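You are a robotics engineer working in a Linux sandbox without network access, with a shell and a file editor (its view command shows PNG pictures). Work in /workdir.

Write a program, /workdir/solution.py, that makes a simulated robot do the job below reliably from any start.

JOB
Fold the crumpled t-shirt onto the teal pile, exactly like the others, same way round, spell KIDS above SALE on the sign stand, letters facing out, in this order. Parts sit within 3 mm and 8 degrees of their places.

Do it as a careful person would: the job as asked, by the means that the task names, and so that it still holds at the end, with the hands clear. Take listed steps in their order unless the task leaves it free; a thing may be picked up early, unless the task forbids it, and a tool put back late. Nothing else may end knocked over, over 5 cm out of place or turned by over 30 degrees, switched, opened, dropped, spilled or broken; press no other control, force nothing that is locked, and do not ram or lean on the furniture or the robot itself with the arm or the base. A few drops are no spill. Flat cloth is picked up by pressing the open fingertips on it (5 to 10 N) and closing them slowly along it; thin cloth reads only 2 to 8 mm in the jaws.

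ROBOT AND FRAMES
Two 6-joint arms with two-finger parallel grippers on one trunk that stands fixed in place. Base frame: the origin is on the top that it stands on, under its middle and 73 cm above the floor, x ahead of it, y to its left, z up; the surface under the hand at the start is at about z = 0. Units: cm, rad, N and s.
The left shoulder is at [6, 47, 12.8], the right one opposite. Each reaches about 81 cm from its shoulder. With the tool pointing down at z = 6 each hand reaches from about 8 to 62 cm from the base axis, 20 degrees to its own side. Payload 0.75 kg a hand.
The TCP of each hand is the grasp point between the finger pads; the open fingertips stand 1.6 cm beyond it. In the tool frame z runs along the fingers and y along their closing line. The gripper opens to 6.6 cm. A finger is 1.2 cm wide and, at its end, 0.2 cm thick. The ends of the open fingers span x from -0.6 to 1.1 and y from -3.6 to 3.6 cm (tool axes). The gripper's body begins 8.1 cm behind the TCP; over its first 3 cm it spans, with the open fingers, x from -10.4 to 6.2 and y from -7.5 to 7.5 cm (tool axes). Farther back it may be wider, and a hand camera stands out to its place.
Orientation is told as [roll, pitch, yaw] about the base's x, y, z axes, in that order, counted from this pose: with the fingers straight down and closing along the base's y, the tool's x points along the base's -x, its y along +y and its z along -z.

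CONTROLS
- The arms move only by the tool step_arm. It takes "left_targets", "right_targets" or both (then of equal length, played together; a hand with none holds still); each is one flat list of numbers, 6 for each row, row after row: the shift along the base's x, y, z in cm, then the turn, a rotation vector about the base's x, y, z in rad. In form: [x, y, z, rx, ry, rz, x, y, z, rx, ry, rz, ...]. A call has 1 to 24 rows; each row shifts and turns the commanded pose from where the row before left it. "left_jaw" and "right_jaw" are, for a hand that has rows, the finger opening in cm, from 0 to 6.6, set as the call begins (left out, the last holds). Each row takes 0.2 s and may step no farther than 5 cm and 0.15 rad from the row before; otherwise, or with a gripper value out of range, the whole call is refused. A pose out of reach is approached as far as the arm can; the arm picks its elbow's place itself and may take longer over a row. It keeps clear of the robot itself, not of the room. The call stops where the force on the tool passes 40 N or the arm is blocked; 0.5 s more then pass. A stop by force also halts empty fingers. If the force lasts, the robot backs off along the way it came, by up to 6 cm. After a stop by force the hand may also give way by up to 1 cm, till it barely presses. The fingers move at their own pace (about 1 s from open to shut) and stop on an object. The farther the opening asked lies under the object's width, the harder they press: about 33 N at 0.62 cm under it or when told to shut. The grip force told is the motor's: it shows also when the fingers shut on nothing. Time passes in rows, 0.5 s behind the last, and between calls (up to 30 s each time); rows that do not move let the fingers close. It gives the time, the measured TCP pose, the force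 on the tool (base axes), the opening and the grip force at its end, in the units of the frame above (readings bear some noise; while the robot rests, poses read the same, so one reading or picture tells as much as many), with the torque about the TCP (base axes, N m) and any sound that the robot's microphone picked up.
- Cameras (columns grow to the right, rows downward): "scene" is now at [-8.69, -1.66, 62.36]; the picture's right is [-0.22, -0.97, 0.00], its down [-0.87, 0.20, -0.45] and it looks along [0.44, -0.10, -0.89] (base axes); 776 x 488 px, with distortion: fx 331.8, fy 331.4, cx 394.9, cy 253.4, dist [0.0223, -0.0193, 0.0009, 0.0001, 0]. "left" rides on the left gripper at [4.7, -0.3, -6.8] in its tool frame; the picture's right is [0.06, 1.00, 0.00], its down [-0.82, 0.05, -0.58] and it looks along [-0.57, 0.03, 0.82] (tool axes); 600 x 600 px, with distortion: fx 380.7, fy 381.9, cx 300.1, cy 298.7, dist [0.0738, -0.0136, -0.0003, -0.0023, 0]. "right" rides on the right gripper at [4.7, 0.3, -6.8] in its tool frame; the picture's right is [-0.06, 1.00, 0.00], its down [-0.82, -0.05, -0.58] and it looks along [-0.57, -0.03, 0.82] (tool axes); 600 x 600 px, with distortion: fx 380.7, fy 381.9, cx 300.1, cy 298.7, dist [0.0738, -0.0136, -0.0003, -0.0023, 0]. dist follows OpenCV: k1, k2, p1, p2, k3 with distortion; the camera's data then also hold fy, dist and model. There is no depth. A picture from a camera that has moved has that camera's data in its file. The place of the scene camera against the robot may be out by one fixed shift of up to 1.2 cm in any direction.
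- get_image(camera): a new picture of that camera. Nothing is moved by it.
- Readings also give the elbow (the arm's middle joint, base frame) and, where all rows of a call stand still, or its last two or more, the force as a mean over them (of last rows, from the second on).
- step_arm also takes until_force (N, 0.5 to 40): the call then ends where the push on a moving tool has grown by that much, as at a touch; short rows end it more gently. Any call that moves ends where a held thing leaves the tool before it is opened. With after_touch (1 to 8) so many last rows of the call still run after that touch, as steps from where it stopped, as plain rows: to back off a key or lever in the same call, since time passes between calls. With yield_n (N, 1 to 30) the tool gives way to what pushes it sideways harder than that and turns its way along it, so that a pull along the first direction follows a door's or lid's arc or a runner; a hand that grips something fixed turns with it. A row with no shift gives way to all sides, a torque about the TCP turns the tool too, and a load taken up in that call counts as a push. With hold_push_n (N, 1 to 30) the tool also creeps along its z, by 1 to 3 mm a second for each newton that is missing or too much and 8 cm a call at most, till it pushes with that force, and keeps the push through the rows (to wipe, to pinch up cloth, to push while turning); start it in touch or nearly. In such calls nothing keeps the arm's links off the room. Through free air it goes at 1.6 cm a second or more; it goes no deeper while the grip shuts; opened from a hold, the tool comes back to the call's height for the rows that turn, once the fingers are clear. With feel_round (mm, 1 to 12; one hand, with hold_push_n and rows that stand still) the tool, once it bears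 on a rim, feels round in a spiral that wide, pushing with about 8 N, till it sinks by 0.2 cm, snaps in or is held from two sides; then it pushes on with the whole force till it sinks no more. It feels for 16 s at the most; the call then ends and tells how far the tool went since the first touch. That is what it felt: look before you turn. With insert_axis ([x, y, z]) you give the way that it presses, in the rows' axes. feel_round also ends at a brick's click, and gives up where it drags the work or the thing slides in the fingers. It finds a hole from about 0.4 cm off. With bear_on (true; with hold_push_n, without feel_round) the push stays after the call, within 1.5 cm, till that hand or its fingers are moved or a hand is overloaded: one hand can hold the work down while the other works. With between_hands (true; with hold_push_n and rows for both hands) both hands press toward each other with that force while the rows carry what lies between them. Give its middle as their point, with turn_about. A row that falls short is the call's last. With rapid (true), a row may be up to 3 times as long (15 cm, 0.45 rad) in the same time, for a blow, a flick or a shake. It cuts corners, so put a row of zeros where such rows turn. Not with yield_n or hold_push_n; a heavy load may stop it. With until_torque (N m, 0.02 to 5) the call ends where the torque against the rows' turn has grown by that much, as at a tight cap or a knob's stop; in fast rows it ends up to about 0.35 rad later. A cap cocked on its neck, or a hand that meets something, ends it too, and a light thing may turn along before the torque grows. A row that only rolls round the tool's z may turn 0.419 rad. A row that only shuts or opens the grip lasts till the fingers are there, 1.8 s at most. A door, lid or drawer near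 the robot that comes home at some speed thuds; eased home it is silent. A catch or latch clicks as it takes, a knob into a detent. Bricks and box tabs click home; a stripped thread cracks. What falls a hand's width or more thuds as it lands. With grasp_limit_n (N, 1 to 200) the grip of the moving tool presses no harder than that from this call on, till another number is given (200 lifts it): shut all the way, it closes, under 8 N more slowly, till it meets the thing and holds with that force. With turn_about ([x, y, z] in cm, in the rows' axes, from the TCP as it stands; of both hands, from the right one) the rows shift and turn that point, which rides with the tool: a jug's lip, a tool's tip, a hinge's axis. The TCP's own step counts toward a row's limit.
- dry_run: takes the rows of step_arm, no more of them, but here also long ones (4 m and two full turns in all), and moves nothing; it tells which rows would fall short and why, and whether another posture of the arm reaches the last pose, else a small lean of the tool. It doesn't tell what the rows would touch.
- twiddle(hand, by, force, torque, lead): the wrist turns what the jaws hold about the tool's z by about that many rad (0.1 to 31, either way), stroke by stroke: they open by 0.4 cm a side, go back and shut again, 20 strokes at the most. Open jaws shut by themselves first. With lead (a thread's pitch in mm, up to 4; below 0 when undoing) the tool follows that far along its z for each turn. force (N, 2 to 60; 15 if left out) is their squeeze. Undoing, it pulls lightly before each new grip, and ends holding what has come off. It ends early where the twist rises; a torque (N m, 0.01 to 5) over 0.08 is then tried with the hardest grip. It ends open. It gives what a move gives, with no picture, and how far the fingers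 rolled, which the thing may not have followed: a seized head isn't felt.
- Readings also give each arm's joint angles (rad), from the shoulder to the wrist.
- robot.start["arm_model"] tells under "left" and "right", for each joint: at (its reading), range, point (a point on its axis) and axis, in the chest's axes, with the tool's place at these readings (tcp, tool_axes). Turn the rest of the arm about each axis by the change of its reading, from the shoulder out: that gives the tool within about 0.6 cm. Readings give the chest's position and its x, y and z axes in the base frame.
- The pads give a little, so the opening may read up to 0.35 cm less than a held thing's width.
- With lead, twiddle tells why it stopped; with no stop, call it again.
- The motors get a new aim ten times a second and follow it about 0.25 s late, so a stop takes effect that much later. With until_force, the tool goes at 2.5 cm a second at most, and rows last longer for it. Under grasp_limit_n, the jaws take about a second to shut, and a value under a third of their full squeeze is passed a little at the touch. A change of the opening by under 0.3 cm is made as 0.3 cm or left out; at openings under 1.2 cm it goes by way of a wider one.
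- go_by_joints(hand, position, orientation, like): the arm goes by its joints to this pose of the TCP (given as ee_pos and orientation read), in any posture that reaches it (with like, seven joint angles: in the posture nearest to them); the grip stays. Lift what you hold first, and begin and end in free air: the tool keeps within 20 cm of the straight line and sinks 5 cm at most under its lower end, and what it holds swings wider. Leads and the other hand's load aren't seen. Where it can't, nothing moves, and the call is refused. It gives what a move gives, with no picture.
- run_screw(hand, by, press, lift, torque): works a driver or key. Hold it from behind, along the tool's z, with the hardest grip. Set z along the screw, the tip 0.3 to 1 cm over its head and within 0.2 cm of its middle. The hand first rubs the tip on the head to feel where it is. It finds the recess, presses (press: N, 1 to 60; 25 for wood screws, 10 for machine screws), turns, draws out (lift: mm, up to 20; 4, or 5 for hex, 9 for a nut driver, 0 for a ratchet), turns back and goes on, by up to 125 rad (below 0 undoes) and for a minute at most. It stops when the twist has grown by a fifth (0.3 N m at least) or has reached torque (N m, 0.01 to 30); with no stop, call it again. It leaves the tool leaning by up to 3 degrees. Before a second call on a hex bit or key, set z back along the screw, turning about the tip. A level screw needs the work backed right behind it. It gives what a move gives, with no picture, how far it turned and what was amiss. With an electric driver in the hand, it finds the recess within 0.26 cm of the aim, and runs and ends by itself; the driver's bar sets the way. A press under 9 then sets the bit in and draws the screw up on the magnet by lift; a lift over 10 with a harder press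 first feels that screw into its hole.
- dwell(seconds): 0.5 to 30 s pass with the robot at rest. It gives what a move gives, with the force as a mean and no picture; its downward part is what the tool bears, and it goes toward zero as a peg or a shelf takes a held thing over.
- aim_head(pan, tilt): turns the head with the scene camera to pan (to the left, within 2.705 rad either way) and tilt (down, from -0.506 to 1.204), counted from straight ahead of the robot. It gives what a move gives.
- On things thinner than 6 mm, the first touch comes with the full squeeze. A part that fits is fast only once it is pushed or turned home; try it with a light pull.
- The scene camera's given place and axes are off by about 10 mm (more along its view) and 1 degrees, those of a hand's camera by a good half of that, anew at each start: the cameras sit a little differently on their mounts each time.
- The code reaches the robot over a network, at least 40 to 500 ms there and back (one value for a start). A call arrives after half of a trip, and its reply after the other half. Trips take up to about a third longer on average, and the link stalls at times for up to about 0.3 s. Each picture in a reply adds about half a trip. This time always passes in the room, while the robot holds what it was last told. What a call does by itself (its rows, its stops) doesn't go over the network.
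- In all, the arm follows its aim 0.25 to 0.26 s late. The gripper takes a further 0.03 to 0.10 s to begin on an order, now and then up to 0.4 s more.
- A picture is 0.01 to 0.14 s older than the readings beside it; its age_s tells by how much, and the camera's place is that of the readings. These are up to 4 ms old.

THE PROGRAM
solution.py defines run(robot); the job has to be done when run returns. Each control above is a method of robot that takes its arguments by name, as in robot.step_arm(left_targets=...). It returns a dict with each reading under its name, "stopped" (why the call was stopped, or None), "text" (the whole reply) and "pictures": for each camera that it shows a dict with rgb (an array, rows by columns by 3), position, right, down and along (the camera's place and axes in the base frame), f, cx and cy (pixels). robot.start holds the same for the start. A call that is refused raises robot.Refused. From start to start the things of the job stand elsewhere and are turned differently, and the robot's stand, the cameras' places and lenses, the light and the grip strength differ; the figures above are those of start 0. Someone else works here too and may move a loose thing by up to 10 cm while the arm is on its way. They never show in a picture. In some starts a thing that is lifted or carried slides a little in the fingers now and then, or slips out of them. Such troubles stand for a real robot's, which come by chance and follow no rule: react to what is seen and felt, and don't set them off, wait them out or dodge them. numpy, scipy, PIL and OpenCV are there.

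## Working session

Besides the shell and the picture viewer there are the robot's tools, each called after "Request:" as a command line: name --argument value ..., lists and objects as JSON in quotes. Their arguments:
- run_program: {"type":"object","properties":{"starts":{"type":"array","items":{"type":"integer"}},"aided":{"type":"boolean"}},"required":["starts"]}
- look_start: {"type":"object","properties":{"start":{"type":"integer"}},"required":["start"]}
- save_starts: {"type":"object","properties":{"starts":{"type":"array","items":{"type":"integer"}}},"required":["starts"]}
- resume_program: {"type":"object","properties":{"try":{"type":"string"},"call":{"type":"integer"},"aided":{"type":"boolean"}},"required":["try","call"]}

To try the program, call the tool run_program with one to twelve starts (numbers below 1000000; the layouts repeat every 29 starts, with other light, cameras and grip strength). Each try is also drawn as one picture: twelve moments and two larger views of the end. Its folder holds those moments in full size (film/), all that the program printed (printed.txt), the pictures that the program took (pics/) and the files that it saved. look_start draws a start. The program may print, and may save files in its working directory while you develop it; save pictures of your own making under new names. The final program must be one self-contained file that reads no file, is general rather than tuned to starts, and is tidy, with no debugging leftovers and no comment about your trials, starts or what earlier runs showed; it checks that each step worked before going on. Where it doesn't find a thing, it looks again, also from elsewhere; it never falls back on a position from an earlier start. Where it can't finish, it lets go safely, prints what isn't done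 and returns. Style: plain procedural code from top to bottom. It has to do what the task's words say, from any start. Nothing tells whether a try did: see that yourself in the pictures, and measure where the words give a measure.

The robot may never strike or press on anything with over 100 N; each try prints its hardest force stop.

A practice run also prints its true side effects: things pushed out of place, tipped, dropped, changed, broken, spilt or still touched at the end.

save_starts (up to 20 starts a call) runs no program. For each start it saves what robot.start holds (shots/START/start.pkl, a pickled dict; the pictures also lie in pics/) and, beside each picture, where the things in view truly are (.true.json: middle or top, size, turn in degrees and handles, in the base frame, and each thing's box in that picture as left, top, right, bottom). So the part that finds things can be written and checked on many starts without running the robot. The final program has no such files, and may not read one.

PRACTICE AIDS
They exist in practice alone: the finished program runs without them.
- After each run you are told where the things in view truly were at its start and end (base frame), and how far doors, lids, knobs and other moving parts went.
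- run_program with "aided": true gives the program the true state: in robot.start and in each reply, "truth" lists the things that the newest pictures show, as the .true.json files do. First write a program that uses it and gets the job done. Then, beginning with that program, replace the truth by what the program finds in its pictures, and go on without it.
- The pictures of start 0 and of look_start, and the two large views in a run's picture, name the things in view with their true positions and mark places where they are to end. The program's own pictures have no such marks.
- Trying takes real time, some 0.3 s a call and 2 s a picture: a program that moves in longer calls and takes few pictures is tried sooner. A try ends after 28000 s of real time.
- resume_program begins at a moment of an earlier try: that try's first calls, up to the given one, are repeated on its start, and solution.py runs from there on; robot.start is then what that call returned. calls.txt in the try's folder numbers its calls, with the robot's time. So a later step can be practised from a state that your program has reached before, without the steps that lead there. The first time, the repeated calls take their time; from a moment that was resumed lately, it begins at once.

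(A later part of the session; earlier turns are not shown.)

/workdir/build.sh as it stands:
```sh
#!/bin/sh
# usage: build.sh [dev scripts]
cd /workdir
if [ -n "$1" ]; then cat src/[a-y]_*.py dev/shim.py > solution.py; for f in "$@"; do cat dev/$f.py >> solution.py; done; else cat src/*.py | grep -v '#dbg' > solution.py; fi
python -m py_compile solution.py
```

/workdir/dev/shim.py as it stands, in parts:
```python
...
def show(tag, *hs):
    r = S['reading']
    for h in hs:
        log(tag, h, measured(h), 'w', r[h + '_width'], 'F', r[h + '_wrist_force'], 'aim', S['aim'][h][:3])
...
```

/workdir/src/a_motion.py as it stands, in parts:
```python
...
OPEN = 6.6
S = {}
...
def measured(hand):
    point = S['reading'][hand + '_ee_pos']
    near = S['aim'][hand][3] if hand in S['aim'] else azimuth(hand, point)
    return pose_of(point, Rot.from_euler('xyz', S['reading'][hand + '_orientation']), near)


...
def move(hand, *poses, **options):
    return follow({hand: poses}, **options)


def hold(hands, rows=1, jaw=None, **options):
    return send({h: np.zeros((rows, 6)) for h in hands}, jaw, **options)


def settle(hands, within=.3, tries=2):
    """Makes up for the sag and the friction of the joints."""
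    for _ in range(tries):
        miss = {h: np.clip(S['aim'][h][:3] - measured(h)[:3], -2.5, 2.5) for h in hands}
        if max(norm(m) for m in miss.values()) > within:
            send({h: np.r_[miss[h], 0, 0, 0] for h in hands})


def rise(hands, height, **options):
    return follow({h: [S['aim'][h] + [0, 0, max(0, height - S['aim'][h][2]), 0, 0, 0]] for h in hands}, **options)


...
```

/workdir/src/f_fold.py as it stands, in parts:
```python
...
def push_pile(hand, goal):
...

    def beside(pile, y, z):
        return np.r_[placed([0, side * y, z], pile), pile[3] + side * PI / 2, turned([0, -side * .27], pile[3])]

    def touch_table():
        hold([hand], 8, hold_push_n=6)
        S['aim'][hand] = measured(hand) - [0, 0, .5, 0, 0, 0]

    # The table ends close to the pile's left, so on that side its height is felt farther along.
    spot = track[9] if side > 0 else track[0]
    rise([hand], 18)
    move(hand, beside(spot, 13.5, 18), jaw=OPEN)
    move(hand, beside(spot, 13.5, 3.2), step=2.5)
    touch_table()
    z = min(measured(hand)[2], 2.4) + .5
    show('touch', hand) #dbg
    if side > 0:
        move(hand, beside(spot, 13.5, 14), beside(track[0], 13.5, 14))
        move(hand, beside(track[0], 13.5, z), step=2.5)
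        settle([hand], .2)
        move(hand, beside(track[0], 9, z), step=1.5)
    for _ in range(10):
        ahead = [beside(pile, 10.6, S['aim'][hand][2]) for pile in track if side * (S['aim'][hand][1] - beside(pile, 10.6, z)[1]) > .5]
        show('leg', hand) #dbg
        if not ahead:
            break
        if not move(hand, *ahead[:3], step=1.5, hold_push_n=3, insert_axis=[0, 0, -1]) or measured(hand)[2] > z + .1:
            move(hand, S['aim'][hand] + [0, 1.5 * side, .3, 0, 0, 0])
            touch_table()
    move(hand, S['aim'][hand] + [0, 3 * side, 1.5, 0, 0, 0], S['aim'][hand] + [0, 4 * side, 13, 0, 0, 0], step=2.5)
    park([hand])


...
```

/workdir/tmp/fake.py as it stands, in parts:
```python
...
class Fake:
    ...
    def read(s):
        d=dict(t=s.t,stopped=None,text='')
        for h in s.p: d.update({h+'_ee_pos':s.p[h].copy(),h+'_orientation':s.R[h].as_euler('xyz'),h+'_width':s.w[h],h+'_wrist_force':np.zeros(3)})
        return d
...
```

View /workdir/start0/pics/000_scene.png

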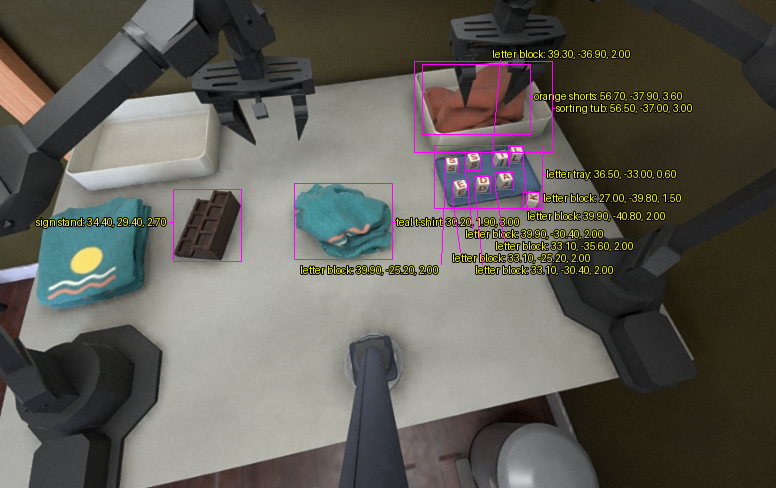

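```bash
cd /workdir && cut -c1-260 runs/054_start3/log.txt; cat runs/054_start3/stops.txt | head -30 | cut -c1-500
```

```text
[467] TRUE teal t {'centre': [24.2, -5.7, 5.5], 'corners': [[33.9, 5.5, 5.2], [15.4, 4.9, 5.8], [14.8, -16.0, 7.0], [34.7, -15.6, 5.9]], 'top_z': 7.8, 'own_corners': [[30.8, -5.1, 5.0], [26.1, -7.3, 5.0], [30.0, -11.3, 6.2], [25.5, 0.3, 5.3]], 'lies_open': 0.3
[476] touch right [23.55, -18.93, 1.91, -1.73, 0.03, 0.24] w 6.61 F [1.2, 0.9, 2.0] aim [23.55, -18.93, 1.41]
[476] leg right [23.55, -18.93, 1.91, -1.73, 0.03, 0.24] w 6.61 F [1.2, 0.9, 2.0] aim [23.55, -18.93, 1.41]
[477] STOP stopped in row 3 (right hand): F at 40 N  [] [23.76, -18.26, 1.65, -1.79, 0.03, 0.24]
[481] leg right [24.0, -19.3, 1.63, -1.79, 0.04, 0.25] w 6.55 F [-2.4, -2.9, 9.7] aim [24.0, -19.3, 1.13]
[482] STOP stopped in row 3 (right hand): F at 40 N  [] [24.09, -19.18, 1.64, -1.81, 0.03, 0.24]
[485] leg right [24.24, -20.47, 1.62, -1.81, 0.04, 0.25] w 6.55 F [-2.7, -1.7, 9.6] aim [24.24, -20.47, 1.12]
[486] STOP stopped in row 3 (right hand): F at 40 N  [] [24.46, -19.86, 1.64, -1.83, 0.04, 0.24]
[489] leg right [24.69, -21.25, 1.63, -1.84, 0.05, 0.25] w 6.55 F [-1.1, -1.6, 8.0] aim [24.69, -21.25, 1.13]
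[490] STOP stopped in row 4 (right hand): F at 40 N  [] [24.88, -20.35, 1.66, -1.85, 0.04, 0.24]
[493] leg right [24.98, -21.81, 1.63, -1.87, 0.05, 0.24] w 6.55 F [-1.8, -2.9, 8.7] aim [24.98, -21.81, 1.13]
[495] STOP stopped in row 4 (right hand): F at 40 N  [] [25.07, -21.15, 1.65, -1.88, 0.05, 0.24]
[498] leg right [25.18, -22.59, 1.64, -1.89, 0.06, 0.24] w 6.55 F [-0.8, -1.1, 6.7] aim [25.18, -22.59, 1.14]
[499] STOP stopped in row 4 (right hand): F at 40 N  [] [25.3, -21.8, 1.66, -1.9, 0.05, 0.23]
[502] leg right [25.39, -23.1, 1.65, -1.9, 0.06, 0.24] w 6.55 F [-2.0, 0.1, 6.4] aim [25.39, -23.1, 1.15]
[503] STOP stopped in row 4 (right hand): F at 40 N  [] [25.51, -22.4, 1.65, -1.92, 0.06, 0.23]
[506] leg right [25.74, -23.76, 1.64, -1.93, 0.06, 0.24] w 6.55 F [-1.6, -1.2, 9.5] aim [25.74, -23.76, 1.14]
[508] STOP stopped in row 4 (right hand): F at 40 N  [] [25.78, -23.0, 1.65, -1.94, 0.06, 0.23]
[511] leg right [26.11, -24.39, 1.65, -1.95, 0.07, 0.23] w 6.55 F [-1.3, -2.4, 9.4] aim [26.11, -24.39, 1.15]
[512] STOP stopped in row 4 (right hand): F at 40 N  [] [26.16, -23.78, 1.68, -1.96, 0.06, 0.23]
[515] leg right [26.45, -25.1, 1.66, -1.97, 0.07, 0.23] w 6.55 F [-2.5, -1.2, 10.0] aim [26.45, -25.1, 1.16]
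[516] STOP stopped in row 4 (right hand): F at 40 N  [] [26.38, -24.36, 1.67, -1.97, 0.06, 0.23]
[535] cannot find the pile
[535] TRUE teal t {'centre': [24.2, -5.7, 5.5], 'corners': [[33.9, 5.5, 5.2], [15.4, 4.9, 5.8], [15.1, -16.2, 6.8], [34.7, -15.6, 5.9]], 'top_z': 7.8, 'own_corners': [[30.8, -5.1, 5.0], [26.1, -7.3, 4.9], [30.0, -11.3, 6.2], [25.5, 0.4, 5.3]], 'lies_open': 0.3
t: 477.3
left_ee_pos: [24.11, 43.62, 32.08]
left_orientation: [-0.014, 0.012, -0.009]
left_wrist_force: [0.7, 0.2, 0.3]
left_ft_torque: [-0.05, 0.1, -0.05]
left_width: 3.16
left_finger_force: 0.0
left_joint angles: [0.168, -0.515, 0.0, 1.738, 0.017, 1.929, 0.166]
left_elbow: [-3.5, 48.6, 41.79]
right_ee_pos: [23.76, -18.26, 1.65]
right_orientation: [-0.019, 0.239, -1.789]
right_wrist_force: [-2.0, -3.0, 5.0]
right_ft_torque: [0.03, -0.23, -0.12]
right_width: 6.55
right_finger_force: 0.2
right_joint angles: [0.951, 0.079, 0.0, 2.278, 0.204, 0.581, 2.58]
right_elbow: [10.78, -40.3, 42.2]
right joints allow a turn about the tool's z of: [0.349, -5.585]
chest position: [0.01, -0.01, 12.81]
chest axes: [[1.0, 0.0, 0.0001], [0.0, 1.0, 0.0], [-0.0001, 0.0, 1.0]]
head pan, tilt: [0.002, 0.951]
stops so far: 5, the hardest at 40 N
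stopped in row 3 (right hand): the force on the tool passed its limit at 40 N (the readings are from after the stop); the commanded pose is now the measured one
t: 481.7
left_ee_pos: [24.11, 43.61, 32.08]
left_orientation: [-0.014, 0.01, -0.009]
left_wrist_force: [-1.3, 0.3, -0.4]
left_ft_torque: [-0.02, -0.11, -0.02]
left_width: 3.16
left_finger_force: 0.1
```

View /workdir/runs/054_start3/film.png

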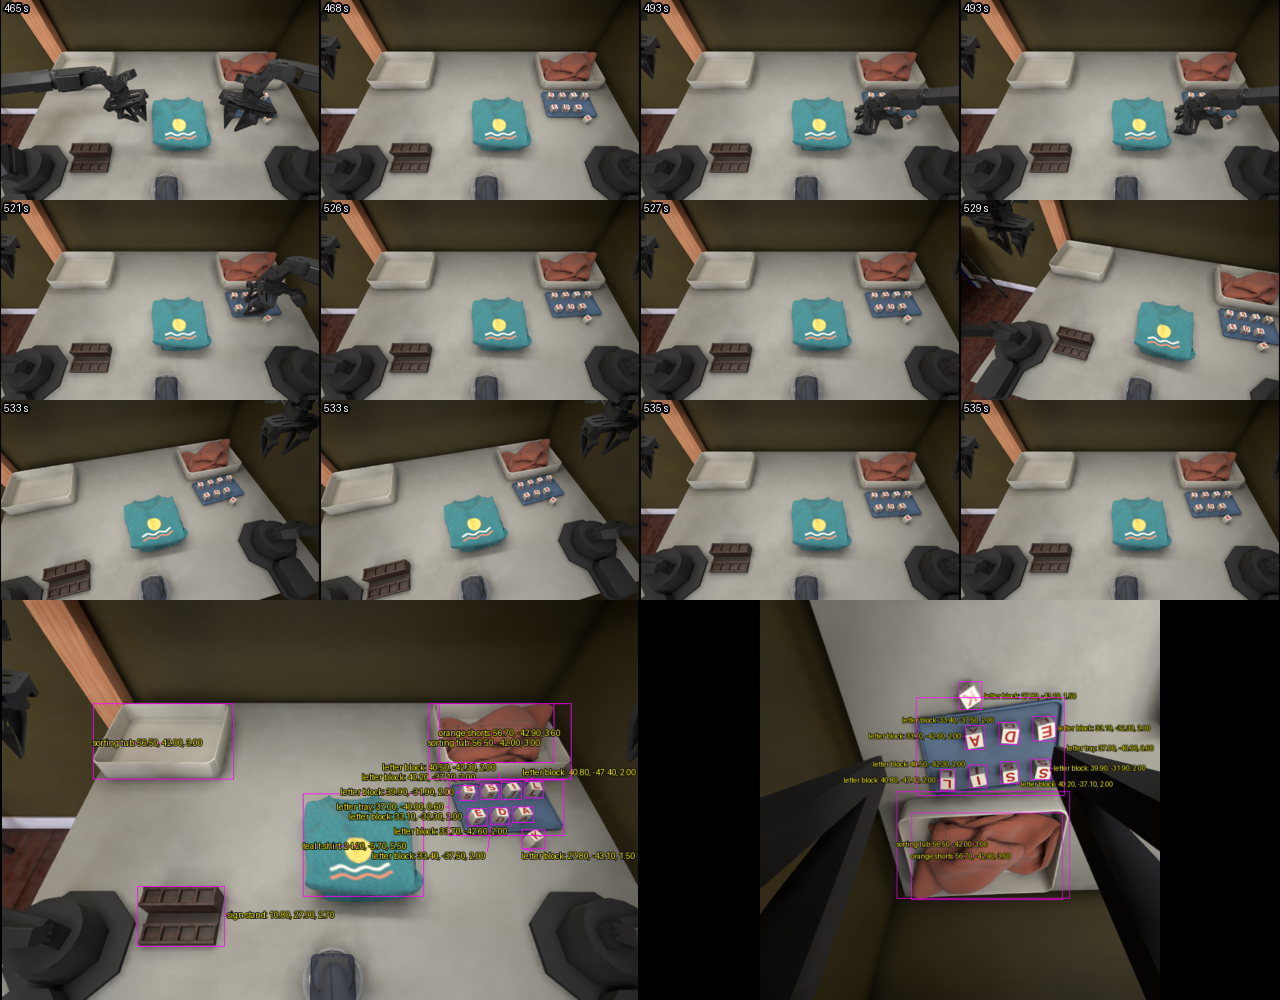

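```bash
cd /workdir && for r in runs/052_start3 runs/053_start*; do echo == $r; grep -E "touch|leg |pushed|pile \[" $r/log.txt | sed -E 's/ w .*//; s/\] (touch|leg) (l|r)[a-z]* / \1 \2 /' | awk '{printf "%s %s %s %s%s%s | ", $1,$2,$3,$4,$5,$6} END {print ""}' | cut -c1-900; done; grep -n "def push_pile" -A42 dev/f_fold_053.py | tail -22
```

```text
== runs/052_start3
[476 touch r [23.63,-18.87,1.57, | [479 leg r [24.0,-15.05,2.18, | [482 leg r [26.32,-3.7,1.61, | [485 leg r [27.79,3.98,1.6, | [487 leg r [28.67,9.21,1.75, | [493] pile [32.46, 19.88,0.0,-0.21] | [502 touch l [30.9,7.01,1.51, | [505 leg l [31.59,10.65,1.42, | [507 leg l [32.85,17.67,1.39, | [509 leg l [33.27,26.36,1.29, | [511 leg l [33.04,35.09,1.17, | [516] pile [32.43, 47.07,0.0,0.02] | 
== runs/053_start30
[18] pile [32.47, 47.02,0.0,-0.01, | 
== runs/053_start31

== runs/053_start33
[18] pile [32.18, 41.68,0.0,0.01, | 
== runs/053_start35
[17] pile [32.28, 41.09,0.0,0.08, | [325 touch l [29.88,20.09,1.82, | [331 leg l [31.84,50.22,1.99, | [334 leg l [32.42,36.79,2.02, | [337 leg l [30.55,22.59,1.88, | [340 leg l [26.97,7.15,1.93, | [345] pile [25.95, -2.83,0.0,-0.01] | [380 touch r [23.86,-15.33,1.84, | [383 leg r [24.36,-12.22,2.59, | [386 leg r [26.83,0.8,3.43, | [388 leg r [29.57,11.79,3.61, | [394] pile [31.28, 23.14,0.0,-0.19] | [403 touch l [29.95,9.4,3.77, | [406 leg l [29.79,13.03,3.81, | [408 leg l [31.03,20.14,3.71, | [410 leg l [32.13,26.0,3.67, | [412 leg l [33.12,30.46,3.66, | [422] pile [31.14, 41.37,0.0,-0.03] | 
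== runs/053_start38
[24] pile [32.48, 46.4,0.0,0.01, | 
== runs/053_start40
[22] pile [31.55, 49.57,0.0,0.04, | [511 touch l [28.58,22.12,2.09, | [518 leg l [30.92,58.58,1.94, | [522 leg l [31.2,42.08,1.72, | 
== runs/053_start42
[21] pile [31.7, 45.32,0.0,-0.12, | [488 touch l [27.98,19.25,1.76, | [497 leg l [32.36,54.45,1.94, | [500 leg l [31.48,38.63,1.62, | [503 leg l [28.34,21.85,1.76, | [506 leg l [26.5,4.7,1.91, | [512] pile [26.64, -5.09,0.0,0.13] | 
== runs/053_start45
[16] pile [32.43, 39.59,0.0,0.01, | 
== runs/053_start47
[18] pile [32.59, 39.96,0.0,0.2, | 
== runs/053_start49
[16] pile [29.5, 47.59,0.0,-0.03, | [382 touch l [26.9,18.83,1.92, | [389 leg l [29.78,56.94,2.25, | [392 leg l [29.4,40.07,1.74, | [396 leg l [27.27,22.03,1.81, | [400 leg l [26.71,3.82,1.57, | [405] pile [23.62, -6.57,0.0,-0.02] | [440 touch r [20.41,-18.68,2.39, | [443 leg r [21.13,-15.85,3.06, | [447 leg r [25.92,0.25,3.26, | [449 leg r [27.54,9.27,3.46, | [454] pile [28.32, 20.72,0.0,-0.13] | [462 touch l [27.14,7.45,1.63, | [466 leg l [27.54,11.26,2.09, | [468 leg l [28.22,18.76,1.79, | [470 leg l [28.68,27.57,1.57, | [472 leg l [29.1,36.7,1.69, | [477] pile [30.55, 49.52,0.0,-0.21] | 
== runs/053_start51
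[18] pile [32.43, 51.8,0.0,-0.02, | [441 touch l [29.1,25.78,2.01, | [448 leg l [32.23,60.88,1.97, | [451 leg l [32.37,45.27,1.69, | [454 leg l [29.19,28.28,2.03, | [457 leg l [26.31,11.24,1.29, | [462] pile [26.09, 0.98,0.0,-0.07] | [497 touch r [24.52,-11.44,1.73, | [500 leg r [24.78,-8.53,2.57, | [503 leg r [27.23,7.08,1.69, | [504 leg r [28.16,11.37,1.41, | [510] pile [30.48, 23.06,0.0,-0.14] | [519 touch l [29.32,9.38,1.83, | 
== runs/053_start55
[19] pile [32.36, 39.85,0.0,-0.12, | [410 touch l [28.84,18.53,2.05, | [418 leg l [32.87,49.26,2.19, | [421 leg l [32.07,35.48,1.94, | [424 leg l [28.98,20.77,2.37, | [427 leg l [26.71,5.68,2.02, | [432] pile [24.45, -4.59,0.0,-0.1] | [472 touch r [21.19,-16.64,2.13, | [475 leg r [21.92,-13.95,2.74, | [478 leg r [25.8,-0.97,3.21, | [480 leg r [28.24,9.91,3.49, | [486] pile [30.12, 20.33,0.0,-0.19] | [495 touch l [28.86,6.56,3.75, | [500 leg l [28.54,10.0,3.87, | [502 leg l [29.59,18.03,3.76, | [504 leg l [30.32,24.59,3.7, | [506 leg l [30.98,29.48,3.59, | 
181-    z = min(measured(hand)[2], 2.7) + .5
182-    show('touch', hand) #dbg
183-    if side > 0:
184-        move(hand, beside(spot, 13.5, 14), beside(track[0], 13.5, 14))
185-    move(hand, beside(track[0], 13.5, z), step=2.5)
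186-    settle([hand], .2)
187-    show('start', hand) #dbg
188-    move(hand, beside(track[0], 9, z), step=1.5)
189-    for _ in range(8):
190-        ahead = [beside(pile, 10.6, S['aim'][hand][2]) for pile in track if side * (S['aim'][hand][1] - beside(pile, 10.6, z)[1]) > .5]
191-        show('leg', hand) #dbg
192-        if not ahead:
193-            break
194-        if not move(hand, *ahead[:4], step=1.5, hold_push_n=2):
195-            move(hand, S['aim'][hand] + [0, side, .3, 0, 0, 0])
196-    move(hand, S['aim'][hand] + [0, 3 * side, 1.5, 0, 0, 0], S['aim'][hand] + [0, 4 * side, 13, 0, 0, 0], step=2.5)
197-    park([hand])
198-
199-
200-def fetch_pile(fold):
201-    """Pushes the pile in front of the bundle's fold."""
202-    goal = shifted(fold, [-14, 0, 0])grep: runs/053_start31/log.txt: No such file or directory
```

```bash
cd /workdir && python - <<'E'
s=open('src/f_fold.py').read()
a=s.index("    def touch_table():"); b=s.index("    move(hand, S['aim'][hand] + [0, 3 * side, 1.5")
s=s[:a]+'''    # The table ends close to the pile's left, so on that side its height is felt farther along.
    spot = track[9] if side > 0 else track[0]
    rise([hand], 18)
    move(hand, beside(spot, 13.5, 18), jaw=OPEN)
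    move(hand, beside(spot, 13.5, 3.2), step=2.5)
    hold([hand], 8, hold_push_n=6)
    S['aim'][hand] = measured(hand) - [0, 0, .5, 0, 0, 0]
    z = min(measured(hand)[2], 2.4) + .65
    show('touch', hand) #dbg
    if side > 0:
        move(hand, beside(spot, 13.5, 14), beside(track[0], 13.5, 14))
    move(hand, beside(track[0], 13.5, z), step=2.5)
    settle([hand], .2)
    for pile in track:
        if not move(hand, beside(pile, 10.6, z), step=1.5):
            z += .15
        show('leg', hand) #dbg
        S['aim'][hand][2] = measured(hand)[2]
'''+s[b:]
open('src/f_fold.py','w').write(s)
E
./build.sh st3 p7
```

```text
(no output)
```

Request:
resume_program --try "050_start3" --call 305 --aided true

```text
start 3: the program ran to its end; ended at 522 s after 42 calls; force stops 0; side effects: none; picture: runs/055_start3/film.png
truly, at the start (base frame, cm): teal t-shirt middle [32.8, -4.9, 3.0], its own corners (two of the hem, then the upper outer ends) [[32.0, 2.2, 0.2], [32.6, -3.3, 0.1], [22.6, -8.5, 0.1], [40.3, 1.1, 0.1]], the middle of its top edge [30.1, -13.6, 0.4], 20% lying open; sign stand middle [36.2, 25.8, 2.7], turned -87.0 degrees; letter block middle [39.9, -35.4, 2.0], turned -87.0 degrees; letter block middle [33.1, -40.6, 2.0], turned -87.0 degrees; letter block middle [39.9, -45.8, 2.0], turned -99.0 degrees; letter block middle [33.1, -30.2, 2.0], turned -83.0 degrees; letter block middle [27.8, -43.1, 1.5], turned -61.0 degrees; letter block middle [39.9, -40.6, 2.0], turned -83.0 degrees; letter block middle [33.1, -35.4, 2.0], turned -99.0 degrees; letter block middle [39.9, -30.2, 2.0], turned -99.0 degrees; folded teal t-shirt middle [31.9, 46.6, 3.1], turned -88.0 degrees; folded teal t-shirt middle [32.3, 46.3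, 1.0], turned -89.0 degrees; letter tray middle [36.5, -38.0, 0.6], turned -90.0 degrees; sorting tub middle [56.5, 42.0, 3.0], turned -90.0 degrees; orange shorts middle [56.7, -42.9, 3.6], its own corners (two of the hem, then the upper outer ends) [[61.5, -46.9, 0.5], [59.5, -35.9, 0.5], [61.8, -34.2, 3.0], [65.8, -47.2, 0.9]], the middle of its top edge [57.5, -34.4, 4.9], 19% lying open; sorting tub middle [56.5, -42.0, 3.0], turned -90.0 degrees
truly, at the end (base frame, cm): teal t-shirt middle [30.5, 45.8, 5.5], its own corners (two of the hem, then the upper outer ends) [[37.1, 46.5, 5.0], [32.5, 44.2, 5.0], [36.3, 40.3, 6.2], [31.8, 51.8, 5.3]], the middle of its top edge [42.3, 46.9, 4.4], 33% lying open; sign stand middle [10.8, 27.9, 2.7], turned -90.0 degrees; letter block middle [39.9, -35.4, 2.0], turned -87.0 degrees; letter block middle [33.1, -40.6, 2.0], turned -87.0 degrees; letter block middle [39.9, -45.8, 2.0], turned -99.0 degrees; letter block middle [33.1, -30.2, 2.0], turned -83.0 degrees; letter block middle [27.8, -43.1, 1.5], turned -61.0 degrees; letter block middle [39.9, -40.6, 2.0], turned -83.0 degrees; letter block middle [33.1, -35.4, 2.0], turned -99.0 degrees; letter block middle [39.9, -30.2, 2.0], turned -99.0 degrees; folded teal t-shirt middle [31.8, 45.6, 3.1], turned -87.0 degrees; folded teal t-shirt middle [32.2, 45.5, 1.0], turned -87.0 degrees; letter tray middle [36.5, -38.0, 0.6], turned -90.0 degrees; orange shorts middle [56.7, -42.9, 3.6], its own corners (two of the hem, then the upper outer ends) [[61.5, -46.9, 0.5], [59.5, -35.9, 0.5], [61.8, -34.2, 3.0], [65.8, -47.2, 0.9]], the middle of its top edge [57.5, -34.4, 4.9], 19% lying open; sorting tub middle [56.5, 42.0, 3.0], turned -90.0 degrees
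```

```bash
cd /workdir; grep -v "TRUE teal" runs/055_start3/log.txt | cut -c1-150
```

```text
[476] touch right [23.55, -18.93, 1.91, -1.73, 0.03, 0.24] w 6.61 F [1.2, 0.9, 2.0] aim [23.55, -18.93, 1.41]
[478] leg right [23.74, -16.63, 2.74, -1.73, 0.04, 0.26] w 6.61 F [-1.9, -3.7, 0.4] aim [24.09, -16.2, 2.56]
[479] leg right [24.32, -12.47, 2.53, -1.75, 0.04, 0.26] w 6.61 F [-2.1, -4.6, -0.4] aim [24.64, -11.9, 2.56]
[480] leg right [24.93, -8.14, 2.46, -1.76, 0.04, 0.25] w 6.61 F [-2.2, -5.8, 0.1] aim [25.31, -7.62, 2.56]
[482] leg right [25.82, -3.93, 2.21, -1.76, 0.04, 0.26] w 6.61 F [-2.8, -4.8, 0.3] aim [26.07, -3.36, 2.56]
[483] leg right [26.8, 0.36, 2.57, -1.76, 0.04, 0.25] w 6.61 F [-2.8, -5.4, 0.4] aim [26.89, 0.87, 2.56]
[484] leg right [27.7, 4.61, 2.58, -1.76, 0.04, 0.25] w 6.61 F [-2.2, -7.1, 0.2] aim [27.75, 5.09, 2.56]
[485] leg right [28.5, 9.02, 2.35, -1.75, 0.04, 0.25] w 6.61 F [-3.0, -8.7, -0.2] aim [28.63, 9.3, 2.56]
[487] leg right [29.56, 13.25, 2.37, -1.73, 0.08, 0.34] w 6.61 F [-2.5, -6.1, 0.8] aim [29.5, 13.49, 2.56]
[492] pile [32.9, 24.15, 0.0, -0.19] home [32.64, 45.92, 0.0, 0.03]
[492] TRUE folded {'centre': [32.0, 24.1, 3.1], 'yaw': -98.0, 'tilt': 0}
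[492] TRUE folded {'centre': [32.0, 23.0, 1.0], 'yaw': -98.0, 'tilt': 0}
[501] touch left [31.6, 11.44, 1.46, -1.67, 0.02, 0.25] w 6.58 F [-1.0, -3.2, 10.5] aim [31.6, 11.44, 0.96]
[504] leg left [31.53, 13.23, 1.48, -1.66, 0.01, 0.29] w 6.58 F [2.9, -6.5, -1.9] aim [31.89, 13.6, 2.11]
[505] leg left [31.92, 14.99, 2.1, -1.63, 0.0, 0.29] w 6.58 F [3.6, -5.2, -1.2] aim [32.36, 15.32, 2.11]
[506] leg left [32.45, 16.57, 2.33, -1.61, -0.0, 0.29] w 6.58 F [2.7, -4.5, -1.0] aim [32.74, 17.06, 2.11]
[507] leg left [32.76, 18.06, 2.34, -1.58, -0.01, 0.29] w 6.58 F [2.5, -5.9, 1.7] aim [33.03, 18.8, 2.11]
[508] leg left [32.98, 19.51, 2.37, -1.57, -0.0, 0.27] w 6.58 F [2.1, -7.6, 5.3] aim [33.24, 20.56, 2.11]
[509] leg left [33.05, 21.18, 2.27, -1.56, -0.0, 0.27] w 6.55 F [1.6, -6.3, 6.1] aim [33.38, 22.32, 2.11]
[510] leg left [33.19, 22.9, 2.11, -1.55, -0.0, 0.27] w 6.55 F [1.5, -5.9, 4.2] aim [33.46, 24.08, 2.11]
[511] leg left [33.3, 25.01, 1.97, -1.53, -0.02, 0.27] w 6.58 F [2.4, -5.1, 1.4] aim [33.48, 25.84, 2.11]
[512] leg left [33.22, 27.05, 1.9, -1.52, -0.03, 0.28] w 6.58 F [3.1, -3.8, -1.6] aim [33.44, 27.6, 2.11]
[513] leg left [33.19, 28.84, 2.0, -1.52, -0.03, 0.28] w 6.58 F [3.1, -4.3, -1.0] aim [33.36, 29.36, 2.11]
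[514] leg left [33.08, 30.54, 2.04, -1.52, -0.03, 0.28] w 6.58 F [3.5, -4.7, -1.5] aim [33.25, 31.12, 2.11]
[515] leg left [32.82, 32.34, 2.27, -1.52, -0.02, 0.28] w 6.58 F [2.8, -4.8, -0.4] aim [33.1, 32.87, 2.11]
[516] leg left [32.69, 33.9, 2.25, -1.54, -0.01, 0.27] w 6.55 F [2.1, -4.7, 1.6] aim [32.92, 34.63, 2.11]
[521] pile [32.52, 45.97, 0.0, -0.03] home [32.64, 45.92, 0.0, 0.03]
[521] TRUE folded {'centre': [31.8, 45.6, 3.1], 'yaw': -87.0, 'tilt': 0}
[521] TRUE folded {'centre': [32.2, 45.5, 1.0], 'yaw': -87.0, 'tilt': 0}
[521] TRUE folded {'centre': [31.8, 45.6, 3.1], 'yaw': -87.0, 'tilt': 0}
[521] TRUE folded {'centre': [32.2, 45.5, 1.0], 'yaw': -87.0, 'tilt': 0}
```

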